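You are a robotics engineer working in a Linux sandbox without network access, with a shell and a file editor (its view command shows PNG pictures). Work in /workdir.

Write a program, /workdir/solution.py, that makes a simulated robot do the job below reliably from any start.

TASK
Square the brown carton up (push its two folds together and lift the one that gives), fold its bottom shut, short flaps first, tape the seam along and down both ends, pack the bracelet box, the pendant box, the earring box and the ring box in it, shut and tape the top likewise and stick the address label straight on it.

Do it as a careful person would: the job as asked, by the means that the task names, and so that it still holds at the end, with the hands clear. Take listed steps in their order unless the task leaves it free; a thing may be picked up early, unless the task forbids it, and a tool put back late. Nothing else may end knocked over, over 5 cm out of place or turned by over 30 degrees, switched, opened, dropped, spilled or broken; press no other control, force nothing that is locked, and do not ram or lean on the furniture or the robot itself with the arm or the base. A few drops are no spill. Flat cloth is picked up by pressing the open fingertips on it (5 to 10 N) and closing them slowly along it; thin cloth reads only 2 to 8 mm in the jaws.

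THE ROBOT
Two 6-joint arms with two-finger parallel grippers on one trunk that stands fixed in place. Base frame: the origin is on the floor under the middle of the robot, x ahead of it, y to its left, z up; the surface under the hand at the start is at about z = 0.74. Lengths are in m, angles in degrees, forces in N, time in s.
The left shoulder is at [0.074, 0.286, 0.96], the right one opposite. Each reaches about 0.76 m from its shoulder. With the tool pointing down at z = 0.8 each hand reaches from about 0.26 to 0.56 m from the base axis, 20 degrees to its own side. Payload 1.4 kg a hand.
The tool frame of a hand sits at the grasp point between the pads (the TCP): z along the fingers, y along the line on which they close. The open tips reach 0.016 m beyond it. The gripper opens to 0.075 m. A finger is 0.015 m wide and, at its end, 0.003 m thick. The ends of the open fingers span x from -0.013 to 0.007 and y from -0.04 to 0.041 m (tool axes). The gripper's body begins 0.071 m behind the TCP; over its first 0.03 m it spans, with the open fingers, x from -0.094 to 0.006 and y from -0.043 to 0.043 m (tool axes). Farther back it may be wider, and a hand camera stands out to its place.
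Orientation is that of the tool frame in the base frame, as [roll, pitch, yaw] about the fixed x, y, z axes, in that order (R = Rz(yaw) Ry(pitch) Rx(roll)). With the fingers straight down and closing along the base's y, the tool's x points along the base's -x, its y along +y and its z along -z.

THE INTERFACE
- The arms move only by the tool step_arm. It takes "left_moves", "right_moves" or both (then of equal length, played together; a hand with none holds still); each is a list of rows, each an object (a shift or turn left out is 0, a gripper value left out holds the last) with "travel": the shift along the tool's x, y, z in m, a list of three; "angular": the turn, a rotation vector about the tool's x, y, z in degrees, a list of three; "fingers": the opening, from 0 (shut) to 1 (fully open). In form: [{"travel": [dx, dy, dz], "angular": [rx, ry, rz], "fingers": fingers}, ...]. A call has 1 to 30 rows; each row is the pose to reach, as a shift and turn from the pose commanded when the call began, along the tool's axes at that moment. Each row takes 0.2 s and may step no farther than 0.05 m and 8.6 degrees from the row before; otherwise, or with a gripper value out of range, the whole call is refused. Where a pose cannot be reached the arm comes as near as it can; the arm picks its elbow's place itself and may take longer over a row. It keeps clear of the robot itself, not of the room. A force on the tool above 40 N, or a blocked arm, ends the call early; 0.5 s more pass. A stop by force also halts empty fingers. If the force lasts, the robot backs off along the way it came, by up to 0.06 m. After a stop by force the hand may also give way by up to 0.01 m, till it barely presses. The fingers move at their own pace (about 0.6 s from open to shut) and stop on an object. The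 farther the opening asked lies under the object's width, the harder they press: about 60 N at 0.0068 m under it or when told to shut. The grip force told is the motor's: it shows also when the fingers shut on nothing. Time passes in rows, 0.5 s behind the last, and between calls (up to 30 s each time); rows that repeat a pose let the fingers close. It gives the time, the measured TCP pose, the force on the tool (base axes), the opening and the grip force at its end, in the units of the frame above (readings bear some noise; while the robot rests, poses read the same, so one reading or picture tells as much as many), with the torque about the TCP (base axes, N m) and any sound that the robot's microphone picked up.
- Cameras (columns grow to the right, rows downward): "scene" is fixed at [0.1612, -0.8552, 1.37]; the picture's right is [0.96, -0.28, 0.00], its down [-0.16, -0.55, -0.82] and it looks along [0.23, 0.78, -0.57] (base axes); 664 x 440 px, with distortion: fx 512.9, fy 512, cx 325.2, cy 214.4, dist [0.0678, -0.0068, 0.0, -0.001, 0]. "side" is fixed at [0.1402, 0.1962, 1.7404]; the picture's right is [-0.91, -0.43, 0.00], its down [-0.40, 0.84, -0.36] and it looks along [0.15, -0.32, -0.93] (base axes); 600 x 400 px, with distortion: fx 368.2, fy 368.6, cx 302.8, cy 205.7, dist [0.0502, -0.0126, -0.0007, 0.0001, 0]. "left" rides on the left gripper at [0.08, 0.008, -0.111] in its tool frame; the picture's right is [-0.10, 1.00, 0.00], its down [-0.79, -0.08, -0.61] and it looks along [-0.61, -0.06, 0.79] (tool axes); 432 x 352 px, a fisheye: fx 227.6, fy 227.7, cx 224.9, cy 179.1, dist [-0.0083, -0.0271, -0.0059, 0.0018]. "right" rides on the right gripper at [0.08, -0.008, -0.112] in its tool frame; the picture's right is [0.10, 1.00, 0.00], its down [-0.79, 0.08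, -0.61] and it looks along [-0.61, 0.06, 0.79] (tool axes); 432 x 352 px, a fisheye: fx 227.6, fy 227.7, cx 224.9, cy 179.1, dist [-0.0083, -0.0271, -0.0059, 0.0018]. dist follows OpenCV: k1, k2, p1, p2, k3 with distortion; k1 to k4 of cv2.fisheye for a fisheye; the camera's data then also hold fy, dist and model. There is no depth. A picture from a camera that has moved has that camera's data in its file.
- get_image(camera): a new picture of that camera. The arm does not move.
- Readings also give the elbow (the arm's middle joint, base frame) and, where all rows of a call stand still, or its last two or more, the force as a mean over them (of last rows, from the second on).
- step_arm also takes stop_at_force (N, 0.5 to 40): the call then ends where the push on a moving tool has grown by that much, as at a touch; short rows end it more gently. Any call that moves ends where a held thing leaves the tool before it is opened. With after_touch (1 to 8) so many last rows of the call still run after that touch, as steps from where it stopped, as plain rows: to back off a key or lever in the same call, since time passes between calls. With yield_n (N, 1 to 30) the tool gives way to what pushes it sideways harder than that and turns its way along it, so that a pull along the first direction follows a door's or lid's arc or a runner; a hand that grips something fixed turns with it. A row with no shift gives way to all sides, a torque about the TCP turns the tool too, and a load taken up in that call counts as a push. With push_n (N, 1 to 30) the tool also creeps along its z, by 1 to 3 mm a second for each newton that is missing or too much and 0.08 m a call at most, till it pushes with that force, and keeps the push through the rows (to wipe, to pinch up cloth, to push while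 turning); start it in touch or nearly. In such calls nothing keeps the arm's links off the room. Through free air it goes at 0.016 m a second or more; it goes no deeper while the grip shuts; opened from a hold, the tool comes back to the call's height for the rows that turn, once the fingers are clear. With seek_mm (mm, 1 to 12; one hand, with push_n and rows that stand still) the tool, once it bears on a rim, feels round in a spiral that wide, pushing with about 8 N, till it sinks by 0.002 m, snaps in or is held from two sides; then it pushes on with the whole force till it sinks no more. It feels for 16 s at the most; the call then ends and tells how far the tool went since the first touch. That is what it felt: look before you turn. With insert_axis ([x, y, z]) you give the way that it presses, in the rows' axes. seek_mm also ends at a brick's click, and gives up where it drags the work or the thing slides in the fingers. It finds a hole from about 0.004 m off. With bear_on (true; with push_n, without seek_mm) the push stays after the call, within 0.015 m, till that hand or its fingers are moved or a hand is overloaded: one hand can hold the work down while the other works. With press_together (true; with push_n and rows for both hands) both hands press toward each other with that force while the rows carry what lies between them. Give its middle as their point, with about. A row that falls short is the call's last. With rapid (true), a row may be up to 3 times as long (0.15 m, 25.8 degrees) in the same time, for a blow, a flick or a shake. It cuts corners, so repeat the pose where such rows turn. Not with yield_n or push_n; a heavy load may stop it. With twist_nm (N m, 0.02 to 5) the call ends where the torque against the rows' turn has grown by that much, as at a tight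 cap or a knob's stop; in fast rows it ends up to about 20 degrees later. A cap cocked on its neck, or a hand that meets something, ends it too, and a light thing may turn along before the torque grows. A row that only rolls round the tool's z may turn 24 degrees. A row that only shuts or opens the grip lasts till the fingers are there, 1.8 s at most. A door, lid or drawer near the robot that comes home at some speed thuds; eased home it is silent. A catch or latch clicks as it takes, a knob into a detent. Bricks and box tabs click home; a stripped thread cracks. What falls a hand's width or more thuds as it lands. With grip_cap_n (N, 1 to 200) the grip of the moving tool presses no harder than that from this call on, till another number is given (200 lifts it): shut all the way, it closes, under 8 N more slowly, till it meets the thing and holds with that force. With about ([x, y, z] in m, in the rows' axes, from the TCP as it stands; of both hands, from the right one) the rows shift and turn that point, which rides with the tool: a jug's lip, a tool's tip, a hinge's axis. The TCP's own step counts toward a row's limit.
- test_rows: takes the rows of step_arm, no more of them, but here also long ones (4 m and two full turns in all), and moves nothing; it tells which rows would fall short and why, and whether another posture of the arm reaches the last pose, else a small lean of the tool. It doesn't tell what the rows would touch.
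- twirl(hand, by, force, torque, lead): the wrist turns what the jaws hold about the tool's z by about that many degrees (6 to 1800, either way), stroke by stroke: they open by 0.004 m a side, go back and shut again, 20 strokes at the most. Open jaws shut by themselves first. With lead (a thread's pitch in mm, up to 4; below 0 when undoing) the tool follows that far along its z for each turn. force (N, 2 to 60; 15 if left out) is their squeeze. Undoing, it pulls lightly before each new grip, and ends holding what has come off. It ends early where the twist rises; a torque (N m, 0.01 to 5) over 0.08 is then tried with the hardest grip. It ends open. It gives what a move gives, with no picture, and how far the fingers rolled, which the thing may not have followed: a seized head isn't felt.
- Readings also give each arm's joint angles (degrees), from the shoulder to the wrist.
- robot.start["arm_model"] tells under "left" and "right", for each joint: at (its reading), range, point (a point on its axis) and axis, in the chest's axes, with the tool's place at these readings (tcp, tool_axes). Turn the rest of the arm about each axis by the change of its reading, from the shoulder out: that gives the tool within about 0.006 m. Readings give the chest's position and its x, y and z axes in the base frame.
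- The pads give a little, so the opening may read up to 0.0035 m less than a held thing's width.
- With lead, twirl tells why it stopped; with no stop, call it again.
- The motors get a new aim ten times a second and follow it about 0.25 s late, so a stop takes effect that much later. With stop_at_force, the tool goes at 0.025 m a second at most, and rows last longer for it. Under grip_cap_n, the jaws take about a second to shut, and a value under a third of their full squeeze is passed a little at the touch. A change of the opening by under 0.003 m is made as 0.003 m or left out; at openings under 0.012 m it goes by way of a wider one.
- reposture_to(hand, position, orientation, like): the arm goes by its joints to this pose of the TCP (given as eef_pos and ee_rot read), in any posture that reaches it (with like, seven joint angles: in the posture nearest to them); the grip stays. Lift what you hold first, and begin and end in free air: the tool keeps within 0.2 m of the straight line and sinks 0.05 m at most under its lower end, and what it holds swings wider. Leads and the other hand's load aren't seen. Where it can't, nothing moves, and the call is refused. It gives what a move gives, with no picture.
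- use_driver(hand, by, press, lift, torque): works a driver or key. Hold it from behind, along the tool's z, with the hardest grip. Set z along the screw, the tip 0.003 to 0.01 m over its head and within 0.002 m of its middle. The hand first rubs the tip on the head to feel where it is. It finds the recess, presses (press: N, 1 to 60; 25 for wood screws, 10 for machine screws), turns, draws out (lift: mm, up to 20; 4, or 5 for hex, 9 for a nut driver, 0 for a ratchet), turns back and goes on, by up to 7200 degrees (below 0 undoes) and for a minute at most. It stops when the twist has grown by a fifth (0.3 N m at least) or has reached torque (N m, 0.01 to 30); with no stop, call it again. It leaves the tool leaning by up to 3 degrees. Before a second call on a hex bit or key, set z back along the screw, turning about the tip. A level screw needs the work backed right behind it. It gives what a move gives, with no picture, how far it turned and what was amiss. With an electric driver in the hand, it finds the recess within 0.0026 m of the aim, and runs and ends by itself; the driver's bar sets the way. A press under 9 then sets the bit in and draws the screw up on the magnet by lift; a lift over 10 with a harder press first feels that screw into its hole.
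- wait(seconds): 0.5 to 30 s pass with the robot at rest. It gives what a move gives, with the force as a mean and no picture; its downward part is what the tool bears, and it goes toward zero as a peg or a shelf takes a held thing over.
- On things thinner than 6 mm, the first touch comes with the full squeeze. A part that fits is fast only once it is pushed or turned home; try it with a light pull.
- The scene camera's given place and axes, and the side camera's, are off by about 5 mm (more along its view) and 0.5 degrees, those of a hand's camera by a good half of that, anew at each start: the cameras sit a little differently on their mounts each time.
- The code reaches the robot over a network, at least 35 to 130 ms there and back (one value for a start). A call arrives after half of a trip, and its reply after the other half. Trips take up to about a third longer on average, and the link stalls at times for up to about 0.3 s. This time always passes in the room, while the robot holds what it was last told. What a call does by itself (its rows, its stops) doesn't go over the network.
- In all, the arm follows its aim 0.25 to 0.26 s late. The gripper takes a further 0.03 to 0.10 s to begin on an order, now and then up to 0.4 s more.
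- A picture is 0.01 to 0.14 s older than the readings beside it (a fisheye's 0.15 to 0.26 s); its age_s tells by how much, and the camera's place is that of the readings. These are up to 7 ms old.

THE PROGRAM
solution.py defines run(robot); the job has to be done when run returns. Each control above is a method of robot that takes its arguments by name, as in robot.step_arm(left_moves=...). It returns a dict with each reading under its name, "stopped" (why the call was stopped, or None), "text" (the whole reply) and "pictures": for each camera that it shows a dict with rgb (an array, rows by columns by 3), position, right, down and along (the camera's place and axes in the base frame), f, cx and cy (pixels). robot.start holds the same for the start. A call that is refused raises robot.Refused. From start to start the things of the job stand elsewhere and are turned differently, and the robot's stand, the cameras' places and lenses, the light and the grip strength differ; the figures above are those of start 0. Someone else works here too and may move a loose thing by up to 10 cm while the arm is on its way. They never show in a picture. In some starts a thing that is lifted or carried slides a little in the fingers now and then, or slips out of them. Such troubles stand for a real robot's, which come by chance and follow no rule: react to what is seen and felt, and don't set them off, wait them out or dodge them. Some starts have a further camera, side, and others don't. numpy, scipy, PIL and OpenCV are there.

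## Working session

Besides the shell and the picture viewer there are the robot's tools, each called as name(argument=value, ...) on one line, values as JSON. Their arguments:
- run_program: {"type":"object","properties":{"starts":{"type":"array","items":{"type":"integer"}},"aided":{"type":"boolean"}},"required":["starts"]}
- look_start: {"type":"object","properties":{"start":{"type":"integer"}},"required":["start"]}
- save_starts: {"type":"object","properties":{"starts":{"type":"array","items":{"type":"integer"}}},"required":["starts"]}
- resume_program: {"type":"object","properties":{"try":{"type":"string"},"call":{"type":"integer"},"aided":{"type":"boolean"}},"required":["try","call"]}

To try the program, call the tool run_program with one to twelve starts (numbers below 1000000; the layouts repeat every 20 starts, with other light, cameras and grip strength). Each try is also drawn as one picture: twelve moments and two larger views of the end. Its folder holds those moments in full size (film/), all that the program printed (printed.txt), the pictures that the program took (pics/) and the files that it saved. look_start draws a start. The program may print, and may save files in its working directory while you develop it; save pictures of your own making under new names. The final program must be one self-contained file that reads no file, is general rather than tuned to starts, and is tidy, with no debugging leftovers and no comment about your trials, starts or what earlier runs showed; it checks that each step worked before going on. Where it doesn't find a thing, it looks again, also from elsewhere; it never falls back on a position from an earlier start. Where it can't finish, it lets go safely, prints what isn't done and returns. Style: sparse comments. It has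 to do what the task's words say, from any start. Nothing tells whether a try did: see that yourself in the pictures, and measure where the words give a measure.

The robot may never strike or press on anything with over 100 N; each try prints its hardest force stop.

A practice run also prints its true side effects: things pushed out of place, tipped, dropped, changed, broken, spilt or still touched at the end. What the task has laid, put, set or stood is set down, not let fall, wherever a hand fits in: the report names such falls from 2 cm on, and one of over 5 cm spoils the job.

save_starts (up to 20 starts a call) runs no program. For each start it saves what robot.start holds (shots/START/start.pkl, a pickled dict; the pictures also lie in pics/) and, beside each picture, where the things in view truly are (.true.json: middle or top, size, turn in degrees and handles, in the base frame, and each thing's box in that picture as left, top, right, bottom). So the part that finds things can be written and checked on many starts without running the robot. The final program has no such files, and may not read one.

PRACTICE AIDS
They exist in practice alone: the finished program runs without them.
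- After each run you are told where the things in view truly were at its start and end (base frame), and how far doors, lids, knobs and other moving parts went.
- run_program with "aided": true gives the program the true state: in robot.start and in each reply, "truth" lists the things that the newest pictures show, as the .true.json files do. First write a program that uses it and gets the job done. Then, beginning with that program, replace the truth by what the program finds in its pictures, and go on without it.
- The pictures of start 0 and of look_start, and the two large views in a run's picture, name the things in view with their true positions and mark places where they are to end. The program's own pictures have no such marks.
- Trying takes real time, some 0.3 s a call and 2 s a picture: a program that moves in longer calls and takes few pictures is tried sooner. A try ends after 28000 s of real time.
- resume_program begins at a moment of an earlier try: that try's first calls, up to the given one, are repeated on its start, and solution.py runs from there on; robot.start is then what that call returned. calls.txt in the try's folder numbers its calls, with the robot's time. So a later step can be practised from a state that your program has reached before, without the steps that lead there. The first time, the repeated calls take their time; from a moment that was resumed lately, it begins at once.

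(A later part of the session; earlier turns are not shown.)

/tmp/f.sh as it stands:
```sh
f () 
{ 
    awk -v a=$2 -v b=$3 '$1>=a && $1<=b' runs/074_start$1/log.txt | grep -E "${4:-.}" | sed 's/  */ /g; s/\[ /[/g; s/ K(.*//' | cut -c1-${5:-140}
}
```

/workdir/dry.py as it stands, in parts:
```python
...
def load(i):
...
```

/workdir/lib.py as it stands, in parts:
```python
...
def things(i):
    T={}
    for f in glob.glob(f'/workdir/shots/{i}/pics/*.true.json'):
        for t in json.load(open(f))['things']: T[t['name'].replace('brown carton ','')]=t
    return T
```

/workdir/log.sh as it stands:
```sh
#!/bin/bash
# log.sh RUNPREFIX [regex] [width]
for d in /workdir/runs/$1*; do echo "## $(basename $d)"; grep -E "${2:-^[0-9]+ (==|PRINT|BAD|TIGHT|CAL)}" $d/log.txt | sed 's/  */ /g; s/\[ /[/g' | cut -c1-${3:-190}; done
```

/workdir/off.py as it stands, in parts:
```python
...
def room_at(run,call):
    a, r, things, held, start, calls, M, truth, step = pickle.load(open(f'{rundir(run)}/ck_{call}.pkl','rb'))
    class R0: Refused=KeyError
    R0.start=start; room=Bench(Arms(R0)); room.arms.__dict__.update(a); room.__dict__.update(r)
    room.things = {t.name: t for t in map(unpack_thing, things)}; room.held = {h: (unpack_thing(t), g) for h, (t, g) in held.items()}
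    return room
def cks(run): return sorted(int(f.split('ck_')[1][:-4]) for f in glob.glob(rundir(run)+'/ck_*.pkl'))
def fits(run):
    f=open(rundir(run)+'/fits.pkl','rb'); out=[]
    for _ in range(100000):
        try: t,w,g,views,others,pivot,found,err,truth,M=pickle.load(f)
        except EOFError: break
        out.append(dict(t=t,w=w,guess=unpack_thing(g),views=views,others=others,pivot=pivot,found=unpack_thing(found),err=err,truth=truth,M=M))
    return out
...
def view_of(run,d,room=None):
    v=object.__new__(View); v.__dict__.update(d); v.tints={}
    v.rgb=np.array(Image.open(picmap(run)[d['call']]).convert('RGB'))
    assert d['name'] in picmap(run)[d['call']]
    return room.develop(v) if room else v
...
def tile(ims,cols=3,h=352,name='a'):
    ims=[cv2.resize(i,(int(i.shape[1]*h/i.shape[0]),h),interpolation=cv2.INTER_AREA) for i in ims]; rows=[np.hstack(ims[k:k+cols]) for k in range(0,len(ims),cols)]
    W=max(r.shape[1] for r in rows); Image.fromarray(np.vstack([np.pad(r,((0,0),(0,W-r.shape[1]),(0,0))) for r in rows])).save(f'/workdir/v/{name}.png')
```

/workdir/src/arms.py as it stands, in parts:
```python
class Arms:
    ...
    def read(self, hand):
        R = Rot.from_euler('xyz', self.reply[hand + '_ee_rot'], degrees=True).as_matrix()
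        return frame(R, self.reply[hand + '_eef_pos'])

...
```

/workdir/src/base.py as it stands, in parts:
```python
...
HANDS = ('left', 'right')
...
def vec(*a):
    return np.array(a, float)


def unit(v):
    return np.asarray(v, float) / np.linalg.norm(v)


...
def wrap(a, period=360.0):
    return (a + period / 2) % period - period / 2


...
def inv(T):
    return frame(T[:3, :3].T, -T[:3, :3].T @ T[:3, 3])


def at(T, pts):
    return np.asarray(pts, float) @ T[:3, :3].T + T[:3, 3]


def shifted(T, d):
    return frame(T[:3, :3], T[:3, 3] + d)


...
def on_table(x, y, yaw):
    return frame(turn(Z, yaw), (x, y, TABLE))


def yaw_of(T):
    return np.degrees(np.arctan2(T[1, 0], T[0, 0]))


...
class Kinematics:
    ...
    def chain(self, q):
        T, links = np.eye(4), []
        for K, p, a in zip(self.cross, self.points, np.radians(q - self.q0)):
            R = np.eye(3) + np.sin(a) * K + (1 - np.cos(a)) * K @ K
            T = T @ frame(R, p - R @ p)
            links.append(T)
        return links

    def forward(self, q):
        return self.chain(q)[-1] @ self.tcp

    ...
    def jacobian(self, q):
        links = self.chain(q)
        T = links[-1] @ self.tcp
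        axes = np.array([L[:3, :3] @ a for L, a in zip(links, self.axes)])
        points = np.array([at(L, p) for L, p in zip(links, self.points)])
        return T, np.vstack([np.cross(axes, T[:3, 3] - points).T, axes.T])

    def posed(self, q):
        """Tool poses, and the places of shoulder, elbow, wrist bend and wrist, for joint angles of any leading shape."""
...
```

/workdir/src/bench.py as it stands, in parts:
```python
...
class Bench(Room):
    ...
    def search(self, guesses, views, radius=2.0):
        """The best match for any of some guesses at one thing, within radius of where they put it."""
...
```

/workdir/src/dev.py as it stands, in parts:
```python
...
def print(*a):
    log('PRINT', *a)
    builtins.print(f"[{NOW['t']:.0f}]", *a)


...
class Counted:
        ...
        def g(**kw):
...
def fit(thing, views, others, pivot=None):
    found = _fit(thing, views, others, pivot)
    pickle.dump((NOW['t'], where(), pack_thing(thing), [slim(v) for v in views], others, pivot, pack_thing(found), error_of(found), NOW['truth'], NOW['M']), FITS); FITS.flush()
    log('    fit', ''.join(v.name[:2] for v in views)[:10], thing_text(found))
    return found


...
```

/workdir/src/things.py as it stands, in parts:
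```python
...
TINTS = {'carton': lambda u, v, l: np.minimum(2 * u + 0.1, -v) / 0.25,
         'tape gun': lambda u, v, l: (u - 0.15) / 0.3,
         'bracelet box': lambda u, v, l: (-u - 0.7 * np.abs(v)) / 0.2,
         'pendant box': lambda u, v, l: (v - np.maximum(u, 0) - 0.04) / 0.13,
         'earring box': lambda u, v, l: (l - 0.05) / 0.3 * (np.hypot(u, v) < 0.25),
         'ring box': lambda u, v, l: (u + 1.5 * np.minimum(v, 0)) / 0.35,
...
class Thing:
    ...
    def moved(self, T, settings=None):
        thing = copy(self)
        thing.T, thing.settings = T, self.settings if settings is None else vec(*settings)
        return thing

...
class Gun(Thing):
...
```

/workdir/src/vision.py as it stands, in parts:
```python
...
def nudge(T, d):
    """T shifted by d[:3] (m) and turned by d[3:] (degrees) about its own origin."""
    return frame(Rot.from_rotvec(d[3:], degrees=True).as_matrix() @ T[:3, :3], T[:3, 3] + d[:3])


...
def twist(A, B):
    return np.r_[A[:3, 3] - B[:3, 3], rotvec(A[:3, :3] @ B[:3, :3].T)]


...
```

View /workdir/v/a.png

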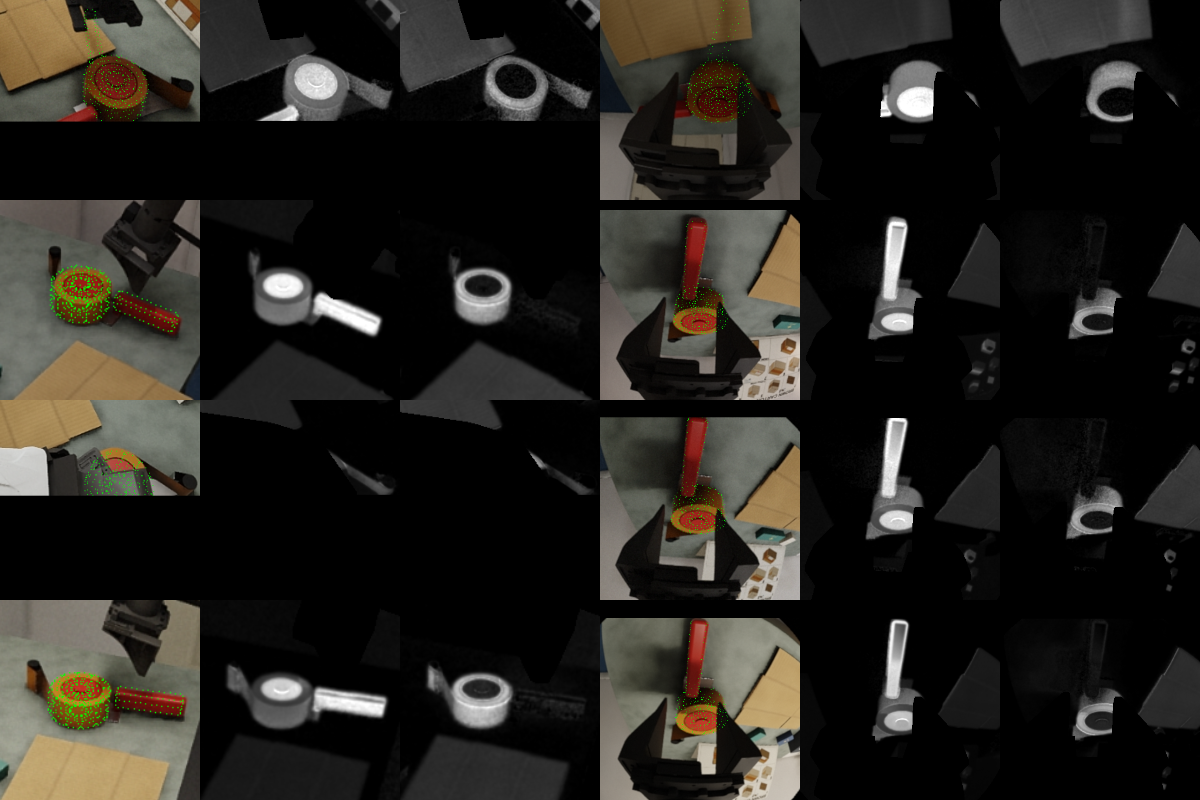

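```bash
cd /workdir; cat > /tmp/g.py <<'E'
exec(open('/workdir/off.py').read())
V={'old':TINTS['tape gun'],'a':lambda u,v,l:(np.maximum(u,-v)-0.6)/0.3,'b':lambda u,v,l:(u-0.5*np.minimum(v,0)-0.62)/0.4,'c':lambda u,v,l:(u-0.4)/0.25}
def gerr(g,F):
    t=F['truth']['red tape gun']; return (at(F['M'],t['centre'])-g.T[:3,3])[:2]*1000, wrap(t['yaw']+90*(t['size'][1]>t['size'][0])+yaw_of(F['M'])-yaw_of(g.T),180)
for s in [int(a) for a in sys.argv[1:]]:
    run=f'074_start{s}'; room=room_at(run,cks(run)[1]); FF=[f for f in fits(run) if f['guess'].name=='tape gun' and f['err'] is not None]
    seen=set()
    for F in FF:
        if F['t'] in seen or len(seen)>3: continue
        seen.add(F['t']); views=[view_of(run,d,room) for d in F['views']]; out=f"{s} {F['t']:.0f} {len(views)}"
        for k,f in V.items():
            TINTS['tape gun']=f
            for v in views: v.tints={}
            if F['w']=='take_stock':
                r2=copy(room); r2.things={'carton':room.things['carton']}; g=r2.search([Gun('tape gun', on_table(0.4, -0.45, 90))],views)
            else:
                t=F['truth']['red tape gun']; g=fit(F['guess'].moved(on_table(*(at(F['M'],t['centre'])[:2]+0.006),yaw_of(F['found'].T)+F['err'][1]+3)),views,F['others'])
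            e,a=gerr(g,F); out+=f' | {k} s{g.share:.2f} c{g.colour:.2f} {e[0]:.0f},{e[1]:.0f} {a:.1f}'
        print(out,flush=True)
E
python3 /tmp/g.py 0 2 3 4 > /tmp/o1 & python3 /tmp/g.py 6 9 13 17 > /tmp/o2; wait; cat /tmp/o1 /tmp/o2
```

```text
0 61 20 | old s0.74 c0.98 -3,-2 -0.1 | a s0.53 c0.88 -5,5 1.7 | b s0.66 c0.94 -5,4 0.9 | c s0.63 c0.90 -4,2 1.0
0 75 3 | old s0.15 c0.79 -61,-20 12.1 | a s0.08 c0.52 -20,-2 2.2 | b s0.05 c0.59 -36,-18 4.6 | c s0.06 c0.64 -35,-14 8.5
0 81 3 | old s0.71 c0.92 -3,3 -0.4 | a s0.52 c0.80 -6,1 -1.8 | b s0.68 c0.87 -5,2 -1.4 | c s0.67 c0.82 -4,2 -1.2
0 98 3 | old s0.58 c0.89 -3,6 -1.8 | a s0.50 c0.81 -6,9 -3.8 | b s0.55 c0.87 -5,8 -2.8 | c s0.57 c0.88 -4,7 -2.6
2 55 20 | old s0.60 c0.97 -3,5 -3.3 | a s0.56 c0.89 -8,8 3.0 | b s0.68 c0.93 -7,7 1.3 | c s0.54 c0.88 4,8 -0.1
2 67 3 | old s0.65 c0.94 -2,9 0.6 | a s0.58 c0.85 -1,8 0.5 | b s0.62 c0.88 -5,7 0.7 | c s0.53 c0.78 -6,8 0.7
2 83 3 | old s0.64 c0.93 -3,8 -0.6 | a s0.54 c0.85 1,8 -0.7 | b s0.58 c0.88 -6,9 0.3 | c s0.52 c0.82 -6,6 -1.3
3 63 20 | old s0.79 c0.98 -3,-1 1.0 | a s0.43 c0.85 -68,13 47.5 | b s0.74 c0.94 -5,3 2.1 | c s0.60 c0.86 -2,1 2.3
3 76 3 | old s0.71 c0.90 -7,-1 -0.4 | a s0.56 c0.82 -10,2 1.1 | b s0.57 c0.83 -11,-2 -0.7 | c s0.48 c0.76 -8,2 0.9
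3 90 3 | old s0.68 c0.90 -5,-0 -0.8 | a s0.57 c0.81 -10,-1 -0.2 | b s0.59 c0.85 -9,-3 -1.6 | c s0.48 c0.77 -9,-3 -1.4
3 492 3 | old s0.65 c0.84 -8,-3 -0.8 | a s0.50 c0.69 -9,-4 -1.6 | b s0.46 c0.59 -29,-6 0.2 | c s0.41 c0.53 -32,-10 -1.1
4 58 20 | old s0.74 c0.93 -63,19 42.9 | a s0.61 c0.92 -4,9 -0.1 | b s0.56 c0.90 -11,28 -39.3 | c s0.51 c0.87 -23,36 -66.7
4 70 3 | old s0.76 c0.92 -9,4 -0.8 | a s0.62 c0.84 -12,7 0.7 | b s0.68 c0.86 -12,5 -0.1 | c s0.52 c0.79 -4,1 -1.5
4 87 3 | old s0.65 c0.93 -9,3 0.3 | a s0.59 c0.86 -2,6 1.3 | b s0.66 c0.87 -12,-1 -0.4 | c s0.59 c0.83 1,2 -0.7
4 575 3 | old s0.59 c0.90 -18,0 1.9 | a s0.50 c0.81 -4,0 -0.1 | b s0.55 c0.80 -4,1 0.3 | c s0.52 c0.72 -21,-4 0.5
6 70 3 | old s0.58 c0.90 -4,0 -0.7 | a s0.52 c0.82 -8,-1 -0.7 | b s0.52 c0.85 -8,-0 -0.7 | c s0.34 c0.70 -5,1 -0.2
6 86 3 | old s0.64 c0.90 -4,1 0.0 | a s0.45 c0.80 -7,1 0.7 | b s0.45 c0.85 -7,-1 -0.2 | c s0.52 c0.72 -7,2 0.9
6 783 3 | old s0.55 c0.81 -26,-3 1.6 | a s0.48 c0.69 -12,0 -0.2 | b s0.39 c0.67 -21,-4 -0.2 | c s0.38 c0.63 -29,-14 -2.5
6 856 3 | old s0.54 c0.81 -27,-3 1.2 | a s0.51 c0.69 -12,1 -0.7 | b s0.38 c0.67 -31,-6 0.5 | c s0.38 c0.62 -31,-11 -1.4
9 62 20 | old s0.83 c0.98 -4,1 -0.2 | a s0.61 c0.90 -4,11 2.8 | b s0.67 c0.91 -5,9 1.4 | c s0.63 c0.85 -4,8 1.0
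9 76 3 | old s0.70 c0.90 -4,6 -0.4 | a s0.49 c0.81 -7,10 1.3 | b s0.57 c0.82 -7,8 0.5 | c s0.43 c0.73 -6,6 -0.7
9 97 3 | old s0.69 c0.90 -2,5 -0.7 | a s0.57 c0.82 -3,7 0.3 | b s0.57 c0.86 -5,4 -0.4 | c s0.49 c0.74 -4,7 0.2
13 60 20 | old s0.78 c0.96 -6,3 0.1 | a s0.59 c0.91 -8,4 1.6 | b s0.63 c0.91 -7,4 0.7 | c s0.53 c0.72 -9,8 0.9
13 71 3 | old s0.64 c0.89 -6,0 -0.9 | a s0.47 c0.86 -6,3 0.3 | b s0.58 c0.79 -8,2 0.2 | c s0.41 c0.64 -7,2 0.0
13 86 3 | old s0.60 c0.90 -8,3 -1.1 | a s0.53 c0.87 -10,4 -0.0 | b s0.54 c0.84 -11,4 0.0 | c s0.40 c0.64 -9,5 0.4
13 508 3 | old s0.58 c0.84 -8,1 -0.9 | a s0.58 c0.70 -10,0 -1.7 | b s0.52 c0.65 -12,0 -1.3 | c s0.33 c0.52 -7,-14 -7.4
17 58 20 | old s0.67 c0.90 -3,-1 0.5 | a s0.35 c0.78 -58,2 70.7 | b s0.36 c0.78 -25,18 -51.4 | c s0.42 c0.60 -4,1 2.6
17 71 3 | old s0.61 c0.86 -4,1 -0.3 | a s0.64 c0.84 -9,-1 -0.1 | b s0.60 c0.79 -8,-2 -0.6 | c s0.47 c0.66 -7,1 0.2
17 86 3 | old s0.63 c0.85 -6,3 0.7 | a s0.53 c0.82 -11,-4 -1.3 | b s0.55 c0.81 -9,-4 -1.6 | c s0.48 c0.64 -8,1 0.2
17 404 3 | old s0.48 c0.74 -23,-10 0.6 | a s0.43 c0.57 -3,-4 -1.8 | b s0.37 c0.46 -0,-17 -6.8 | c s0.33 c0.47 3,-16 -7.5
```

```bash
cd /workdir; . /tmp/f.sh; echo "#17"; f 17 600 635 "mv|see|PRINT|TIGHT|==|TEXT" | head -14; echo "#3";  f 3 90 114 "mv|see|PRINT|TIGHT|==|TEXT"; echo "#6"; f 6 430 452 "mv|see|PRINT|TIGHT|==|TEXT"; ./log.sh 074_start6 '^[0-9]+ (==|PRINT|TIGHT|BAD)|see (relay|take|square|drag|prise|make)' 110 | sed 's/ K(.*//' | head -40
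```

```text
#17
602 mv 389 stand_up l(274,338,258) lag(1,-0,0) 0.4d F[4,2,2] w29.4
602 see stand_up cart St(418,-148) -66 [93, -1, -1, 2, 1] s0.93 c0.92 d2.6 ERR(4,-1) 0.4
602 == pack bracelet box call 393 cpu 20
602 see pack brac Bo(669,-42) 44 s0.94 c0.73 d3.9 ERR(6,-1) 0.8 z0.753 tilt0
608 mv 394 take r(663,-41,80) lag(-4,3,-5) 0.5d F[-5,-1,2] w74.9
609 mv 395 take r(673,-47,91) lag(6,-4,5) 0.9d F[-15,-5,0] w74.9
610 mv 396 take r(668,-44,87) lag(0,-1,2) 0.5d F[12,4,-1] w74.9
610 see take brac Bo(681,-39) 44 s0.90 c0.80 d1.4 ERR(-5,-3) 0.2 z0.753 tilt0
610 PRINT pack: the right arm cannot reach that far
612 mv 400 back_off l(274,337,258) lag(0,-0,0) 0.2d F[4,2,2] w29.4
613 mv 401 back_off l(274,337,258) lag(0,-0,0) 0.3d F[5,2,3] w49.5
614 mv 402 back_off l(274,338,256) lag(1,-0,-3) 0.9d F[-4,-5,-3] w49.5
616 mv 404 back_off r(670,-45,88) lag(2,-2,3) 0.8d F[-8,-3,1] w74.9
616 mv 405 back_off r(669,-44,88) lag(1,-1,2) 0.3d F[-4,-2,3] w74.9
#3
90 mv 62 return_gun r(312,-530,112) lag(2,0,1) 0.5d F[0,2,-4] w59.8
90 see move_gun tape Gu(385,-495) 15 s0.62 c0.88 d1.4 ERR(-4,-0) -0.9 z0.769 tilt0
90 == square call 66 cpu 10
93 mv 67 square r(183,-507,310) lag(-0,6,-7) 1.0d F[3,2,-4] w59.8
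93 see square cart Ly(361,-152) -96 [2] s0.91 c0.90 d2.4 ERR(6,3) 0.4
93 see make_room cart Ly(361,-152) -96 [2] s0.91 c0.90 d2.4 ERR(6,3) 0.4
104 mv 72 take r(590,-73,99) lag(0,2,4) 0.6d F[-14,-3,0] w74.9
105 mv 73 take r(592,-77,97) lag(2,-2,2) 0.6d F[1,1,4] w74.9
106 mv 74 take r(591,-76,95) lag(0,-1,-0) 0.1d F[-3,0,2] w74.9
106 see take brac Bo(602,-62) -91 s0.88 c0.87 d1.2 ERR(-6,-0) 0.9 z0.753 tilt0
108 mv 78 take r(599,-68,56) lag(-0,-1,-1) 0.4d F[-14,-4,1] w74.9
109 mv 79 take r(610,-65,46) lag(10,2,19) 2.5d F[-2,-2,8] w74.7
112 mv 80 take r(598,-69,26) lag(-1,-2,-1) 0.4d F[2,0,3] w0.0
112 PRINT square: the bracelet box was missed
113 mv 81 back_off l(273,337,261) lag(-0,-1,3) 0.4d F[0,-3,-4] w75.1
114 mv 82 back_off l(274,338,257) lag(0,0,-1) 0.3d F[2,-1,3] w75.1
114 mv 83 back_off l(272,338,261) lag(-1,-0,2) 0.4d F[1,-2,-5] w75.1
#6
434 mv 304 square l(274,337,261) lag(0,-1,2) 0.6d F[5,2,3] w0.0
437 mv 305 square r(184,-511,320) lag(1,2,3) 0.6d F[3,-2,4] w0.0 
437 see square cart Ly(489,-76) -86 [3] s0.97 c0.91 d2.9
437 see make_room cart Ly(489,-76) -86 [3] s0.97 c0.91 d2.9
443 mv 310 take l(619,64,95) lag(-1,-1,-1) 0.6d F[-12,7,0] w75.1
443 see take earr Bo(631,66) 53 s0.90 c0.58 d1.1 ERR(5,-3) 1.0 z0.754 tilt0
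445 mv 314 take l(625,64,61) lag(1,-3,3) 0.4d F[0,0,4] w75.1
446 mv 315 take l(623,70,54) lag(-1,2,-4) 0.6d F[1,-2,2] w75.1
447 mv 316 take l(625,65,59) lag(1,-3,1) 0.8d F[-13,7,0] w75.1
448 mv 317 take l(624,71,57) lag(-1,3,-1) 0.5d F[3,-1,2] w75.1
449 mv 318 take l(624,68,30) lag(-0,1,2) 0.4d F[-4,3,3] w75.1
451 mv 319 take l(638,68,40) lag(14,1,11) 4.3d F[-1,1,4] w20.7
451 PRINT square: the earring box was missed
## 074_start6
0 == take_stock call 0 cpu 0 
59 == move_gun call 44 cpu 8 
70 see take_gun tape Gu(519,-363) 7 s0.64 c0.87 d1.4 ERR(-3,0) -0.6 z0.769 tilt0
86 == square call 65 cpu 9
90 see square cart Ly(471,-11) -89 [2] s0.96 c0.91 d2.1
90 see make_room cart Ly(471,-11) -89 [2] s0.96 c0.91 d2.1
102 see take brac Bo(665,-171) 74 s0.92 c0.88 d1.2 ERR(-5,1) 0.6 z0.753 tilt0
121 see relay brac Bo(662,-299) 30 s0.94 c0.83 d1.2 ERR(-2,2) -0.1 z0.753 tilt0
157 see drag cart Ly(476,-9) -89 [2] s0.96 c0.90 d1.6 ERR(-2,-2) 0.3
166 see make_room cart Ly(476,-27) -88 [2] s0.94 c0.93 d1.9 ERR(-0,-1) 0.3
177 see take brac Bo(662,-297) 30 s0.95 c0.85 d1.2 ERR(-2,0) -0.3 z0.753 tilt0
196 see relay brac Bo(660,-350) 0 s0.92 c0.85 d1.2 ERR(-2,-0) 0.0 z0.753 tilt0
235 see drag cart Ly(476,-31) -88 [2] s0.97 c0.90 d1.9 ERR(-1,2) 0.1
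243 see make_room cart Ly(466,-67) -85 [2] s0.92 c0.93 d2.0 ERR(-0,-1) 0.4
258 see prise_open cart Ly(464,-74) -85 [3] s0.86 c0.93 d0.9 ERR(2,5) 0.3
291 see square cart Ly(467,-72) -83 [3] s0.97 c0.91 d2.9
291 see make_room cart Ly(467,-72) -83 [3] s0.97 c0.91 d2.9
301 see prise_open cart Ly(469,-72) -83 [3] s0.92 c0.91 d1.0 ERR(2,3) -0.2
334 see square cart Ly(475,-73) -84 [3] s0.97 c0.91 d2.9
334 see make_room cart Ly(475,-73) -84 [3] s0.97 c0.91 d2.9
343 see prise_open cart Ly(477,-77) -84 [3] s0.91 c0.93 d0.9 ERR(2,6) -0.1
389 see square cart Ly(480,-73) -85 [1] s0.95 c0.91 d2.1
389 see make_room cart Ly(482,-75) -85 [3] s0.96 c0.91 d2.9
404 see prise_open cart Ly(483,-76) -84 [3] s0.92 c0.93 d0.9 ERR(1,3) -0.2
437 see square cart Ly(489,-76) -86 [3] s0.97 c0.91 d2.9
437 see make_room cart Ly(489,-76) -86 [3] s0.97 c0.91 d2.9
443 see take earr Bo(631,66) 53 s0.90 c0.58 d1.1 ERR(5,-3) 1.0 z0.754 tilt0
451 PRINT square: the earring box was missed
466 see square cart Ly(489,-76) -86 [3] s0.96 c0.91 d3.0
466 see make_room cart Ly(489,-76) -86 [3] s0.96 c0.91 d3.0
480 see prise_open cart Ly(490,-79) -85 [3] s0.91 c0.92 d0.9 ERR(2,4) -0.1
525 see square cart Ly(497,-76) -86 [38] s0.87 c0.92 d2.2
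578 see square cart Ly(501,-75) -86 [91] s0.94 c0.93 d2.2 ERR(2,-1) -0.2
578 == stand_up False call 389 cpu 39
607 == slide call 407 cpu 40
619 == bend 1 call 419 cpu 41
645 == bend 3 call 435 cpu 41
664 == fold_pair call 451 cpu 41
705 == slide call 469 cpu 42
```

```bash
cd /workdir; cat > /tmp/cal.py <<'E'
exec(open('/workdir/off.py').read())
D=[]
for d in sorted(glob.glob('/workdir/runs/074_*')):
    S,F,mine,model,given=pickle.load(open(d+'/sightings.pkl','rb')); run=os.path.basename(d)
    if run=='074_start1': continue
    room=room_at(run+'/',cks(run+'/')[1]); A=room.arms
    Ft=on_table(*F[:2,3],yaw_of(F)+180*round(twist(mine,on_table(*F[:2,3],yaw_of(F)))[5]/180))
    W=[]
    for name,q,_,information in S:
        noise = np.linalg.inv(information) * 2 + np.diag(vec(0.001, 0.001, 0.001, 0.1, 0.1, 0.1) ** 2)
        if name in HANDS:
            T, J = A.kin[name].jacobian(q); J[:3] += np.cross(J[3:].T, T[:3, :3] @ A.mount[name][:3, 3]).T; J[:3] *= np.pi / 180
            noise += J @ np.diag(vec(0.1, 0.15, 0.15, 0.3, 0.3, 0.5) ** 2) @ J.T
        W.append(np.linalg.cholesky(np.linalg.inv(noise)).T)
    D.append(dict(run=run,S=S,F=Ft,mine=mine,A=A,given=given,W=W))
def fk(kin,q,g):
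    T,links=kin.posed(q); sh=links[0]; out=unit((links[3]-sh)*(1,1,0))
    r=lambda a,b:(a-b)@out
    hand=at(T,(0,0,-0.1))
    d=np.zeros(6); d[1]=g[0]*(r(hand,sh)+r(links[1],sh)*1.0-0.3); d[2]=g[1]*(r(hand,links[1])-0.25); d[3]=g[2]*r(hand,links[3])
    return kin.forward(q+d)
def solve1(d,g,pin,base=0.0):
    A=d['A']; names=list(HANDS)+list(A.fixed)
    spread=np.r_[[1e-4,1e-4,0.02] if pin else [0.05,0.05,10],[0.7,0.7,0.7,3,3,3]*2,([0.002]*3+[0.3]*3)*2,([0.005]*3+[0.5]*3)*2,[base]*6]
    def miss(x):
        y=x*spread; C=on_table(*(y[:3]+(*d['F'][:2,3],yaw_of(d['F'])))); off=dict(left=y[3:9],right=y[9:15]); b=dict(left=y[-6:-3],right=y[-3:])
        cams={n:nudge(d['given'][n],y[15+6*i:21+6*i]) for i,n in enumerate(names)}
        e=[W@twist(shifted(fk(A.kin[n],q+off[n],g),b[n])@cams[n] if n in HANDS else cams[n],C@seen) for (n,q,seen,_),W in zip(d['S'],d['W'])]
        return np.r_[np.concatenate(e),x]
    f=least_squares(miss,np.zeros(len(spread)),loss='soft_l1',f_scale=3.0,max_nfev=6)
    return f.cost,f.x*spread
if __name__=='__main__':
  for d in D[int(sys.argv[1])::2]:
    c0,x0=solve1(d,(0,0,0),False); c1,x1=solve1(d,(0,0,0),True); c2,x2=solve1(d,(0,0,0),True,0.005)
    print(d['run'][4:],len(d['S']),f'free {c0:.0f}',(x0[:2]*1e3).round(),f'pin {c1:.0f}','fixedcams',(x1[27:39]*([1e3]*3+[1]*3)*1 if 0 else x1[27:39]*np.tile([1e3]*3+[1]*3,2)).round(1),f'pin+base {c2:.0f}',(x2[-6:]*1e3).round(),flush=True)
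E
python3 /tmp/cal.py 0 > /tmp/o1 & python3 /tmp/cal.py 1 > /tmp/o2; wait; cat /tmp/o1 /tmp/o2 | sed 's/  */ /g'
```

```text
Traceback (most recent call last):
  File "/tmp/cal.py", line 6, in <module>
    room=room_at(run+'/',cks(run+'/')[1]); A=room.arms
                         ~~~~~~~~~~~~^^^
  File "/tmp/cal.py", line 6, in <module>
    room=room_at(run+'/',cks(run+'/')[1]); A=room.arms
                         ~~~~~~~~~~~~^^^
IndexError: list index out of range
IndexError: list index out of range
```

```bash
cd /workdir; sed -i "s#run+'/'#run#g" /tmp/cal.py; python3 /tmp/cal.py 0 > /tmp/o1 & python3 /tmp/cal.py 1 > /tmp/o2; wait; cat /tmp/o1 /tmp/o2 | sed 's/  */ /g'
```

```text
start0 16 free 25 [0. 6.] pin 33 fixedcams [-0.6 -2. -4. -0.1 0.1 -0.8 1.2 -1.9 0.8 -0.3 -0.1 -0.1] pin+base 26 [ 3. -2. 4. -2. -5. -3.]
start17 16 free 46 [11. 5.] pin 72 fixedcams [ 2.8 5.5 -2.5 0.8 -0.1 -0.4 2.7 -1.4 -1.1 0. -0.3 -0.3] pin+base 38 [ -3. -0. 6. -15. -2. 2.]
start3 16 free 57 [12. 7.] pin 96 fixedcams [ 2.1 6.3 -6.9 -0.1 -0.1 -0.3 1.2 -0.7 0.3 -0. -0.2 -0.2] pin+base 39 [ 6. -2. 5. -20. 1. -0.]
start6 16 free 64 [10. 9.] pin 94 fixedcams [ 0.3 2.1 -3.5 0.1 0. -0.2 -0.9 -1.8 -0.2 -0.2 -0. 0.3] pin+base 43 [ 4. 1. 3. -21. -3. 0.]
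start13 16 free 35 [15. 6.] pin 83 fixedcams [-0.6 -1.4 -0.7 -0.2 0.4 -0. -2.3 -0.9 -0.1 -0. 0.3 0.1] pin+base 40 [-14. -5. 7. -14. -4. -2.]
start2 16 free 26 [-4. 1.] pin 30 fixedcams [ 2.9 5.6 1.6 0.1 -0.4 -0.4 -0.2 -0.6 1.9 -0.1 -0. -0.3] pin+base 24 [-2. -3. 2. 7. -3. -2.]
start4 16 free 37 [-2. 4.] pin 42 fixedcams [ 2.6 -0.3 2.8 -0.6 0. -0.2 0.2 0.9 1.3 0.3 0. -0.2] pin+base 35 [ 7. 1. 3. 0. -5. 0.]
start9 16 free 49 [ 6. -1.] pin 68 fixedcams [-1.9 -5.5 4.3 0. -0.1 0.2 -0. -0.4 0.2 0.1 -0.1 0.1] pin+base 36 [-17. 0. 7. 3. -8. -0.]
```

```bash
cd /workdir; python3 - <<'E'
s=open('/tmp/cal.py').read()
s=s.replace("def solve1(d,g,pin,base=0.0):","def solve1(d,g,pin,base=0.0,j=0.7):").replace("[0.7,0.7,0.7,3,3,3]*2","[j,j,j,3,3,3]*2")
s=s[:s.index("if __name__")]+'''if __name__=='__main__':
  for d in D[int(sys.argv[1])::2]:
    c0,x0=solve1(d,(0,0,0),False,j=2); c1,x1=solve1(d,(0,0,0),True,j=2); c2,x2=solve1(d,(0,0,0),True,0.005,j=2)
    k=d['A'].kin
    print(d['run'][4:],f'free {c0:.0f}',(x0[:2]*1e3).round(),f'pin {c1:.0f}',x1[3:15].round(1),f'pin+base {c2:.0f}',(x2[-6:]*1e3).round(),'len',[(vec(k[h].upper,*k[h].fore[[0,2]],k[h].neck,k[h].shoulder[0],k[h].points[0][0])*1e3).round() for h in HANDS],flush=True)
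'''
open('/tmp/cal.py','w').write(s)
E
python3 /tmp/cal.py 0 > /tmp/o1 & python3 /tmp/cal.py 1 > /tmp/o2; wait; cat /tmp/o1 /tmp/o2 | sed 's/  */ /g; s/array//g'
```

```text
start0 free 25 [-0. 6.] pin 29 [ 0.6 1.2 -1.3 1.5 2.9 2. -1.3 0.1 1. -1.5 -2.3 -1.3] pin+base 25 [ 3. -1. 6. -1. -5. -2.] len [([264., 245., 60., 74., 20., 60.]), ([264., 245., 60., 74., 20., 60.])]
start17 free 43 [11. 7.] pin 64 [-0.2 -0.1 0. 0.4 -0.5 2.9 0.7 -2.1 3.6 -4. 1.6 0.3] pin+base 37 [ -3. -1. 7. -15. -3. 1.] len [([264., 245., 60., 74., 20., 60.]), ([264., 245., 60., 74., 20., 60.])]
start3 free 49 [12. 6.] pin 94 [-0.8 0.5 -0.9 3.6 0.5 -0.7 1. -2.7 3.4 -4.9 0.2 -4.8] pin+base 49 [ 3. -2. 3. -14. -1. -2.] len [([264., 245., 60., 74., 20., 60.]), ([264., 245., 60., 74., 20., 60.])]
start6 free 56 [10. 9.] pin 80 [-0.5 1.4 -1. 1.2 -0. 1.2 0.7 -2.4 4.9 -7. 0.4 -1.4] pin+base 42 [ 3. 1. 5. -20. -3. 1.] len [([264., 245., 60., 74., 20., 60.]), ([264., 245., 60., 74., 20., 60.])]
start13 free 32 [16. 4.] pin 71 [ 1.9 -0.1 -0.9 -1.5 2.3 -2.5 0.1 -2.4 3.9 -5.5 -2.8 -2.8] pin+base 38 [-16. -3. 6. -14. -3. -1.] len [([264., 245., 60., 74., 20., 60.]), ([264., 245., 60., 74., 20., 60.])]
start2 free 25 [-4. 0.] pin 27 [ 0.6 0.9 -1.1 0.4 1.2 0.3 -1.1 0.5 -0.6 2. 0. -2.1] pin+base 23 [-2. -2. 2. 7. -3. -2.] len [([264., 245., 60., 74., 20., 60.]), ([264., 245., 60., 74., 20., 60.])]
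start4 free 35 [-2. 4.] pin 38 [-1.1 1.6 -1.5 2.8 -1.7 -1.1 -0.9 -0.7 0.5 -0. -1.8 -4.9] pin+base 33 [ 4. 2. 5. 0. -5. -0.] len [([264., 245., 60., 74., 20., 60.]), ([264., 245., 60., 74., 20., 60.])]
start9 free 43 [ 6. -2.] pin 62 [ 1.3 -1.3 1.8 -3.5 0.5 3.1 -1.8 -0.1 -0.4 1.5 -2.5 1. ] pin+base 35 [-17. 1. 8. 3. -7. -1.] len [([264., 245., 60., 74., 20., 60.]), ([264., 245., 60., 74., 20., 60.])]
```

```bash
cd /workdir; python3 - <<'E'
s=open('/tmp/cal.py').read()
s=s[:s.index("def fk(")]+'''
def fk(kin,q,b,mode):
    L=kin.chain(q); T=L[-1]@kin.tcp
    if mode=='base': return shifted(T,b)
    if mode=='none': return T
    if mode=='tool': return shifted(T,T[:3,:3]@b)
    P=kin.posed(q)[1]
    if mode=='len': return shifted(T,b[0]*unit(P[1]-P[0])+b[1]*unit(P[3]-P[2])+b[2]*unit(P[4]-P[3]))
    if mode=='bear': o=unit((P[3]-P[0])*(1,1,0)); return shifted(T,b[0]*o+b[1]*np.cross(Z,o)+b[2]*Z)
    if mode=='neck': a,u=unit(P[4]-P[3]),unit(P[5]-P[4]); return shifted(T,b[0]*u+b[1]*np.cross(u,a)+b[2]*a)
def solve1(d,mode,pin,base=0.012,j=0.7):
    A=d['A']; names=list(HANDS)+list(A.fixed)
    spread=np.r_[[1e-4,1e-4,0.02] if pin else [0.05,0.05,10],[j,j,j,3,3,3]*2,([0.002]*3+[0.3]*3)*2,([0.005]*3+[0.5]*3)*2,[base]*6]
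    def miss(x):
        y=x*spread; C=on_table(*(y[:3]+(*d['F'][:2,3],yaw_of(d['F'])))); off=dict(left=y[3:9],right=y[9:15]); b=dict(left=y[-6:-3],right=y[-3:])
        cams={n:nudge(d['given'][n],y[15+6*i:21+6*i]) for i,n in enumerate(names)}
        e=[W@twist(fk(A.kin[n],q+off[n],b[n],mode)@cams[n] if n in HANDS else cams[n],C@seen) for (n,q,seen,_),W in zip(d['S'],d['W'])]
        return np.r_[np.concatenate(e),x]
    f=least_squares(miss,np.zeros(len(spread)),loss='soft_l1',f_scale=3.0,max_nfev=4)
    return f.cost,f.x*spread
if __name__=='__main__':
  for d in D[int(sys.argv[1])::2]:
    R={m:solve1(d,m,True) for m in ('base','bear','neck','len','tool')}
    print(d['run'][9:],*[f'{m} {c:.0f}' for m,(c,x) in R.items()],*[f"| {m} {x[3:9].round(1)} {(x[-6:-3]*1e3).round()} {x[9:15].round(1)} {(x[-3:]*1e3).round()}" for m,(c,x) in R.items() if m in ('base','neck')],flush=True)
'''
open('/tmp/cal.py','w').write(s)
E
python3 /tmp/cal.py 0 > /tmp/o1 & python3 /tmp/cal.py 1 > /tmp/o2; wait; cat /tmp/o1 /tmp/o2 | sed 's/  */ /g; s/array//g; s/\[ /[/g'
```

```text
0 base 25 bear 26 neck 25 len 25 tool 29 | base [0.7 0.9 0.4 0.2 2.9 2.1] [3. -1. 7.] [-0.5 -0. -0. -0.7 -2.4 -0.4] [-2. -6. -5.] | neck [0.7 0.9 0.2 0.4 2.9 2.2] [5. 2. -6.] [-0.7 0. 0.4 -1. -2.4 -0.7] [-0. -4. 3.]
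17 base 34 bear 47 neck 54 len 45 tool 58 | base [-0.6 0.7 0.4 -0.6 -0.6 2.6] [-4. -0. 9.] [0.6 0.1 -0.2 -3. 1.4 0.4] [-16. -3. 5.] | neck [-0.6 0.4 0.1 0.1 -0.6 2.6] [2. -3. -7.] [0.6 0.1 0.2 -3.2 1.4 0.3] [-12. -1. -4.]
3 base 36 bear 52 neck 66 len 65 tool 120 | base [-0.5 0.5 0.3 3.1 0.5 -0.4] [8. -2. 6.] [0.2 0. -0. -5. 0.2 -5.4] [-22. 2. -1.] | neck [-0.5 0.4 0.2 3.2 0.4 -0.5] [8. 3. -5.] [0.6 -0.3 -0. -4.4 0.3 -4.9] [-17. 3. 3.]
6 base 38 bear 59 neck 61 len 61 tool 78 | base [-0. 0.8 0.2 0.7 -0. 1.6] [5. 1. 3.] [0.2 0.2 0. -5.2 0.5 -1.9] [-22. -3. -0.] | neck [-0.1 0.6 0.5 0.9 -0. 1.6] [8. 3. -2.] [0.1 0.9 0.8 -6.6 0.2 -2.1] [-19. 5. -11.]
13 base 35 bear 62 neck 75 len 66 tool 100 | base [0. 1.1 -0.2 -3.5 2.5 -4.5] [-19. -7. 11.] [-0.3 -0.2 0.1 -4.5 -2.7 -3.2] [-18. -5. -3.] | neck [0.8 0. -0.2 -2.7 2.3 -3.5] [-5. -9. -6.] [0.3 -0.3 0.3 -3.9 -2.6 -2.6] [-9. -0. 2.]
2 base 22 bear 25 neck 26 len 27 tool 27 | base [0.1 0.6 -0.1 -0.3 1.1 -0.2] [-2. -4. 2.] [-0.2 -0.5 -0. 2.5 -0.3 -1.3] [9. -4. -3.] | neck [0.2 0.5 -0.3 0.1 1.1 -0. ] [1. -3. -0.] [-0.6 0. 0.3 1.7 -0.2 -1.6] [3. -5. -2.]
4 base 47 bear 46 neck 41 len 36 tool 40 | base [-0.3 0.8 0.2 1.7 -1.6 -0.2] [8. 2. 5.] [-0.2 -0.3 -0.1 0.1 -1.7 -3.1] [-0. -5. 0.] | neck [-0.6 0.6 0.1 2.3 -1.6 -0.5] [8. 6. -4.] [-0.3 -0.2 0.4 -0.4 -1.8 -3.3] [-1. -5. -3.]
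9 base 33 bear 64 neck 66 len 61 tool 56 | base [-0.1 0.3 -0.2 -4.1 0.5 1.8] [-19. 1. 7.] [-0.4 -0.2 0. 0.8 -2.7 2.3] [3. -10. 1.] | neck [0.4 -0. -0.1 -3. 0.4 2.3] [-6. -6. -8.] [-0.8 -0.1 0.1 0.7 -2.6 2. ] [-0. -7. -3.]
```

```bash
cd /workdir; python3 - <<'E'
s=open('/tmp/cal.py').read()
s=s.replace("b=dict(left=y[-6:-3],right=y[-3:])","b=dict(left=y[-6:-3]+vec(K4*y[6],-K5*y[7],0)/1e3,right=y[-3:]+vec(K4*y[12],K5*y[13],0)/1e3)")
s=s[:s.index("if __name__")]+'''
for K4,K5,base in [(4.4,0,0.003),(4.4,1.6,0.003),(4.4,3.2,0.003),(4.4,1.6,0.0015),(4.4,1.6,0.005),(3.8,1.6,0.003)][int(sys.argv[1])::2]:
    R=[solve1(d,'base',False,base) for d in D]; P=[solve1(d,'base',True,base) for d in D]
    print(K4,K5,base,f'free {sum(c for c,x in R):.0f} pin {sum(c for c,x in P):.0f}',*[(x[:2]*1e3).round().astype(int) for c,x in R],'base',(np.mean([x[-6:] for c,x in P],0)*1e3).round(1),'off',np.mean([x[3:15] for c,x in P],0).round(1),flush=True)
'''
open('/tmp/cal2.py','w').write(s)
E
python3 /tmp/cal2.py 0 > /tmp/o1 & python3 /tmp/cal2.py 1 > /tmp/o2; wait; cat /tmp/o1 /tmp/o2 | sed 's/  */ /g; s/array//g; s/\[ /[/g'
```

```text
4.4 0 0.003 free 277 pin 292 [-1 5] [2 4] [2 0] [0 2] [0 -2] [0 2] [-1 0] [4 5] base [-1.2 -0.7 2.6 -0. -2.4 -0.3] off [0.1 0.3 0. 0.1 0.7 0.5 -0.3 -0.1 0. -1.8 -1. -1.8]
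4.4 3.2 0.003 free 279 pin 315 [-1 -1] [1 -2] [2 2] [1 0] [1 -2] [0 2] [0 1] [3 1] base [-1. 0.7 2. 0.1 -0.5 -0.3] off [0. 0.2 0.1 0.1 0.6 0.5 -0.1 -0. -0. -1.8 -1. -1.5]
4.4 1.6 0.005 free 267 pin 298 [-2 2] [3 2] [0 0] [0 0] [0 -2] [0 1] [-1 0] [2 3] base [-1.3 0.1 3.7 0. -2. -0.5] off [0. 0.4 0.1 -0. 0.6 0.4 -0.2 -0. -0. -1.8 -1. -1.6]
4.4 1.6 0.003 free 276 pin 295 [-1 2] [1 1] [2 1] [1 1] [1 -2] [0 2] [0 0] [3 3] base [-1.1 0.1 2.2 -0. -1.4 -0.3] off [0.1 0.2 0.1 0.1 0.6 0.5 -0.2 -0. -0. -1.8 -1. -1.7]
4.4 1.6 0.0015 free 286 pin 313 [-1 1] [0 0] [3 2] [1 2] [0 -3] [1 2] [0 1] [4 2] base [-0.4 0.1 0.7 -0. -0.6 -0.1] off [0.1 0.1 0.1 0.2 0.6 0.6 -0.3 -0. 0. -1.8 -1. -1.8]
3.8 1.6 0.003 free 270 pin 296 [-1 2] [3 1] [2 1] [0 1] [1 -2] [0 2] [0 1] [4 2] base [-1. 0.2 2. -0.6 -1.5 -0.2] off [0.1 0.2 0. 0.1 0.6 0.5 -0.2 -0. 0.1 -1.9 -1. -1.7]
```

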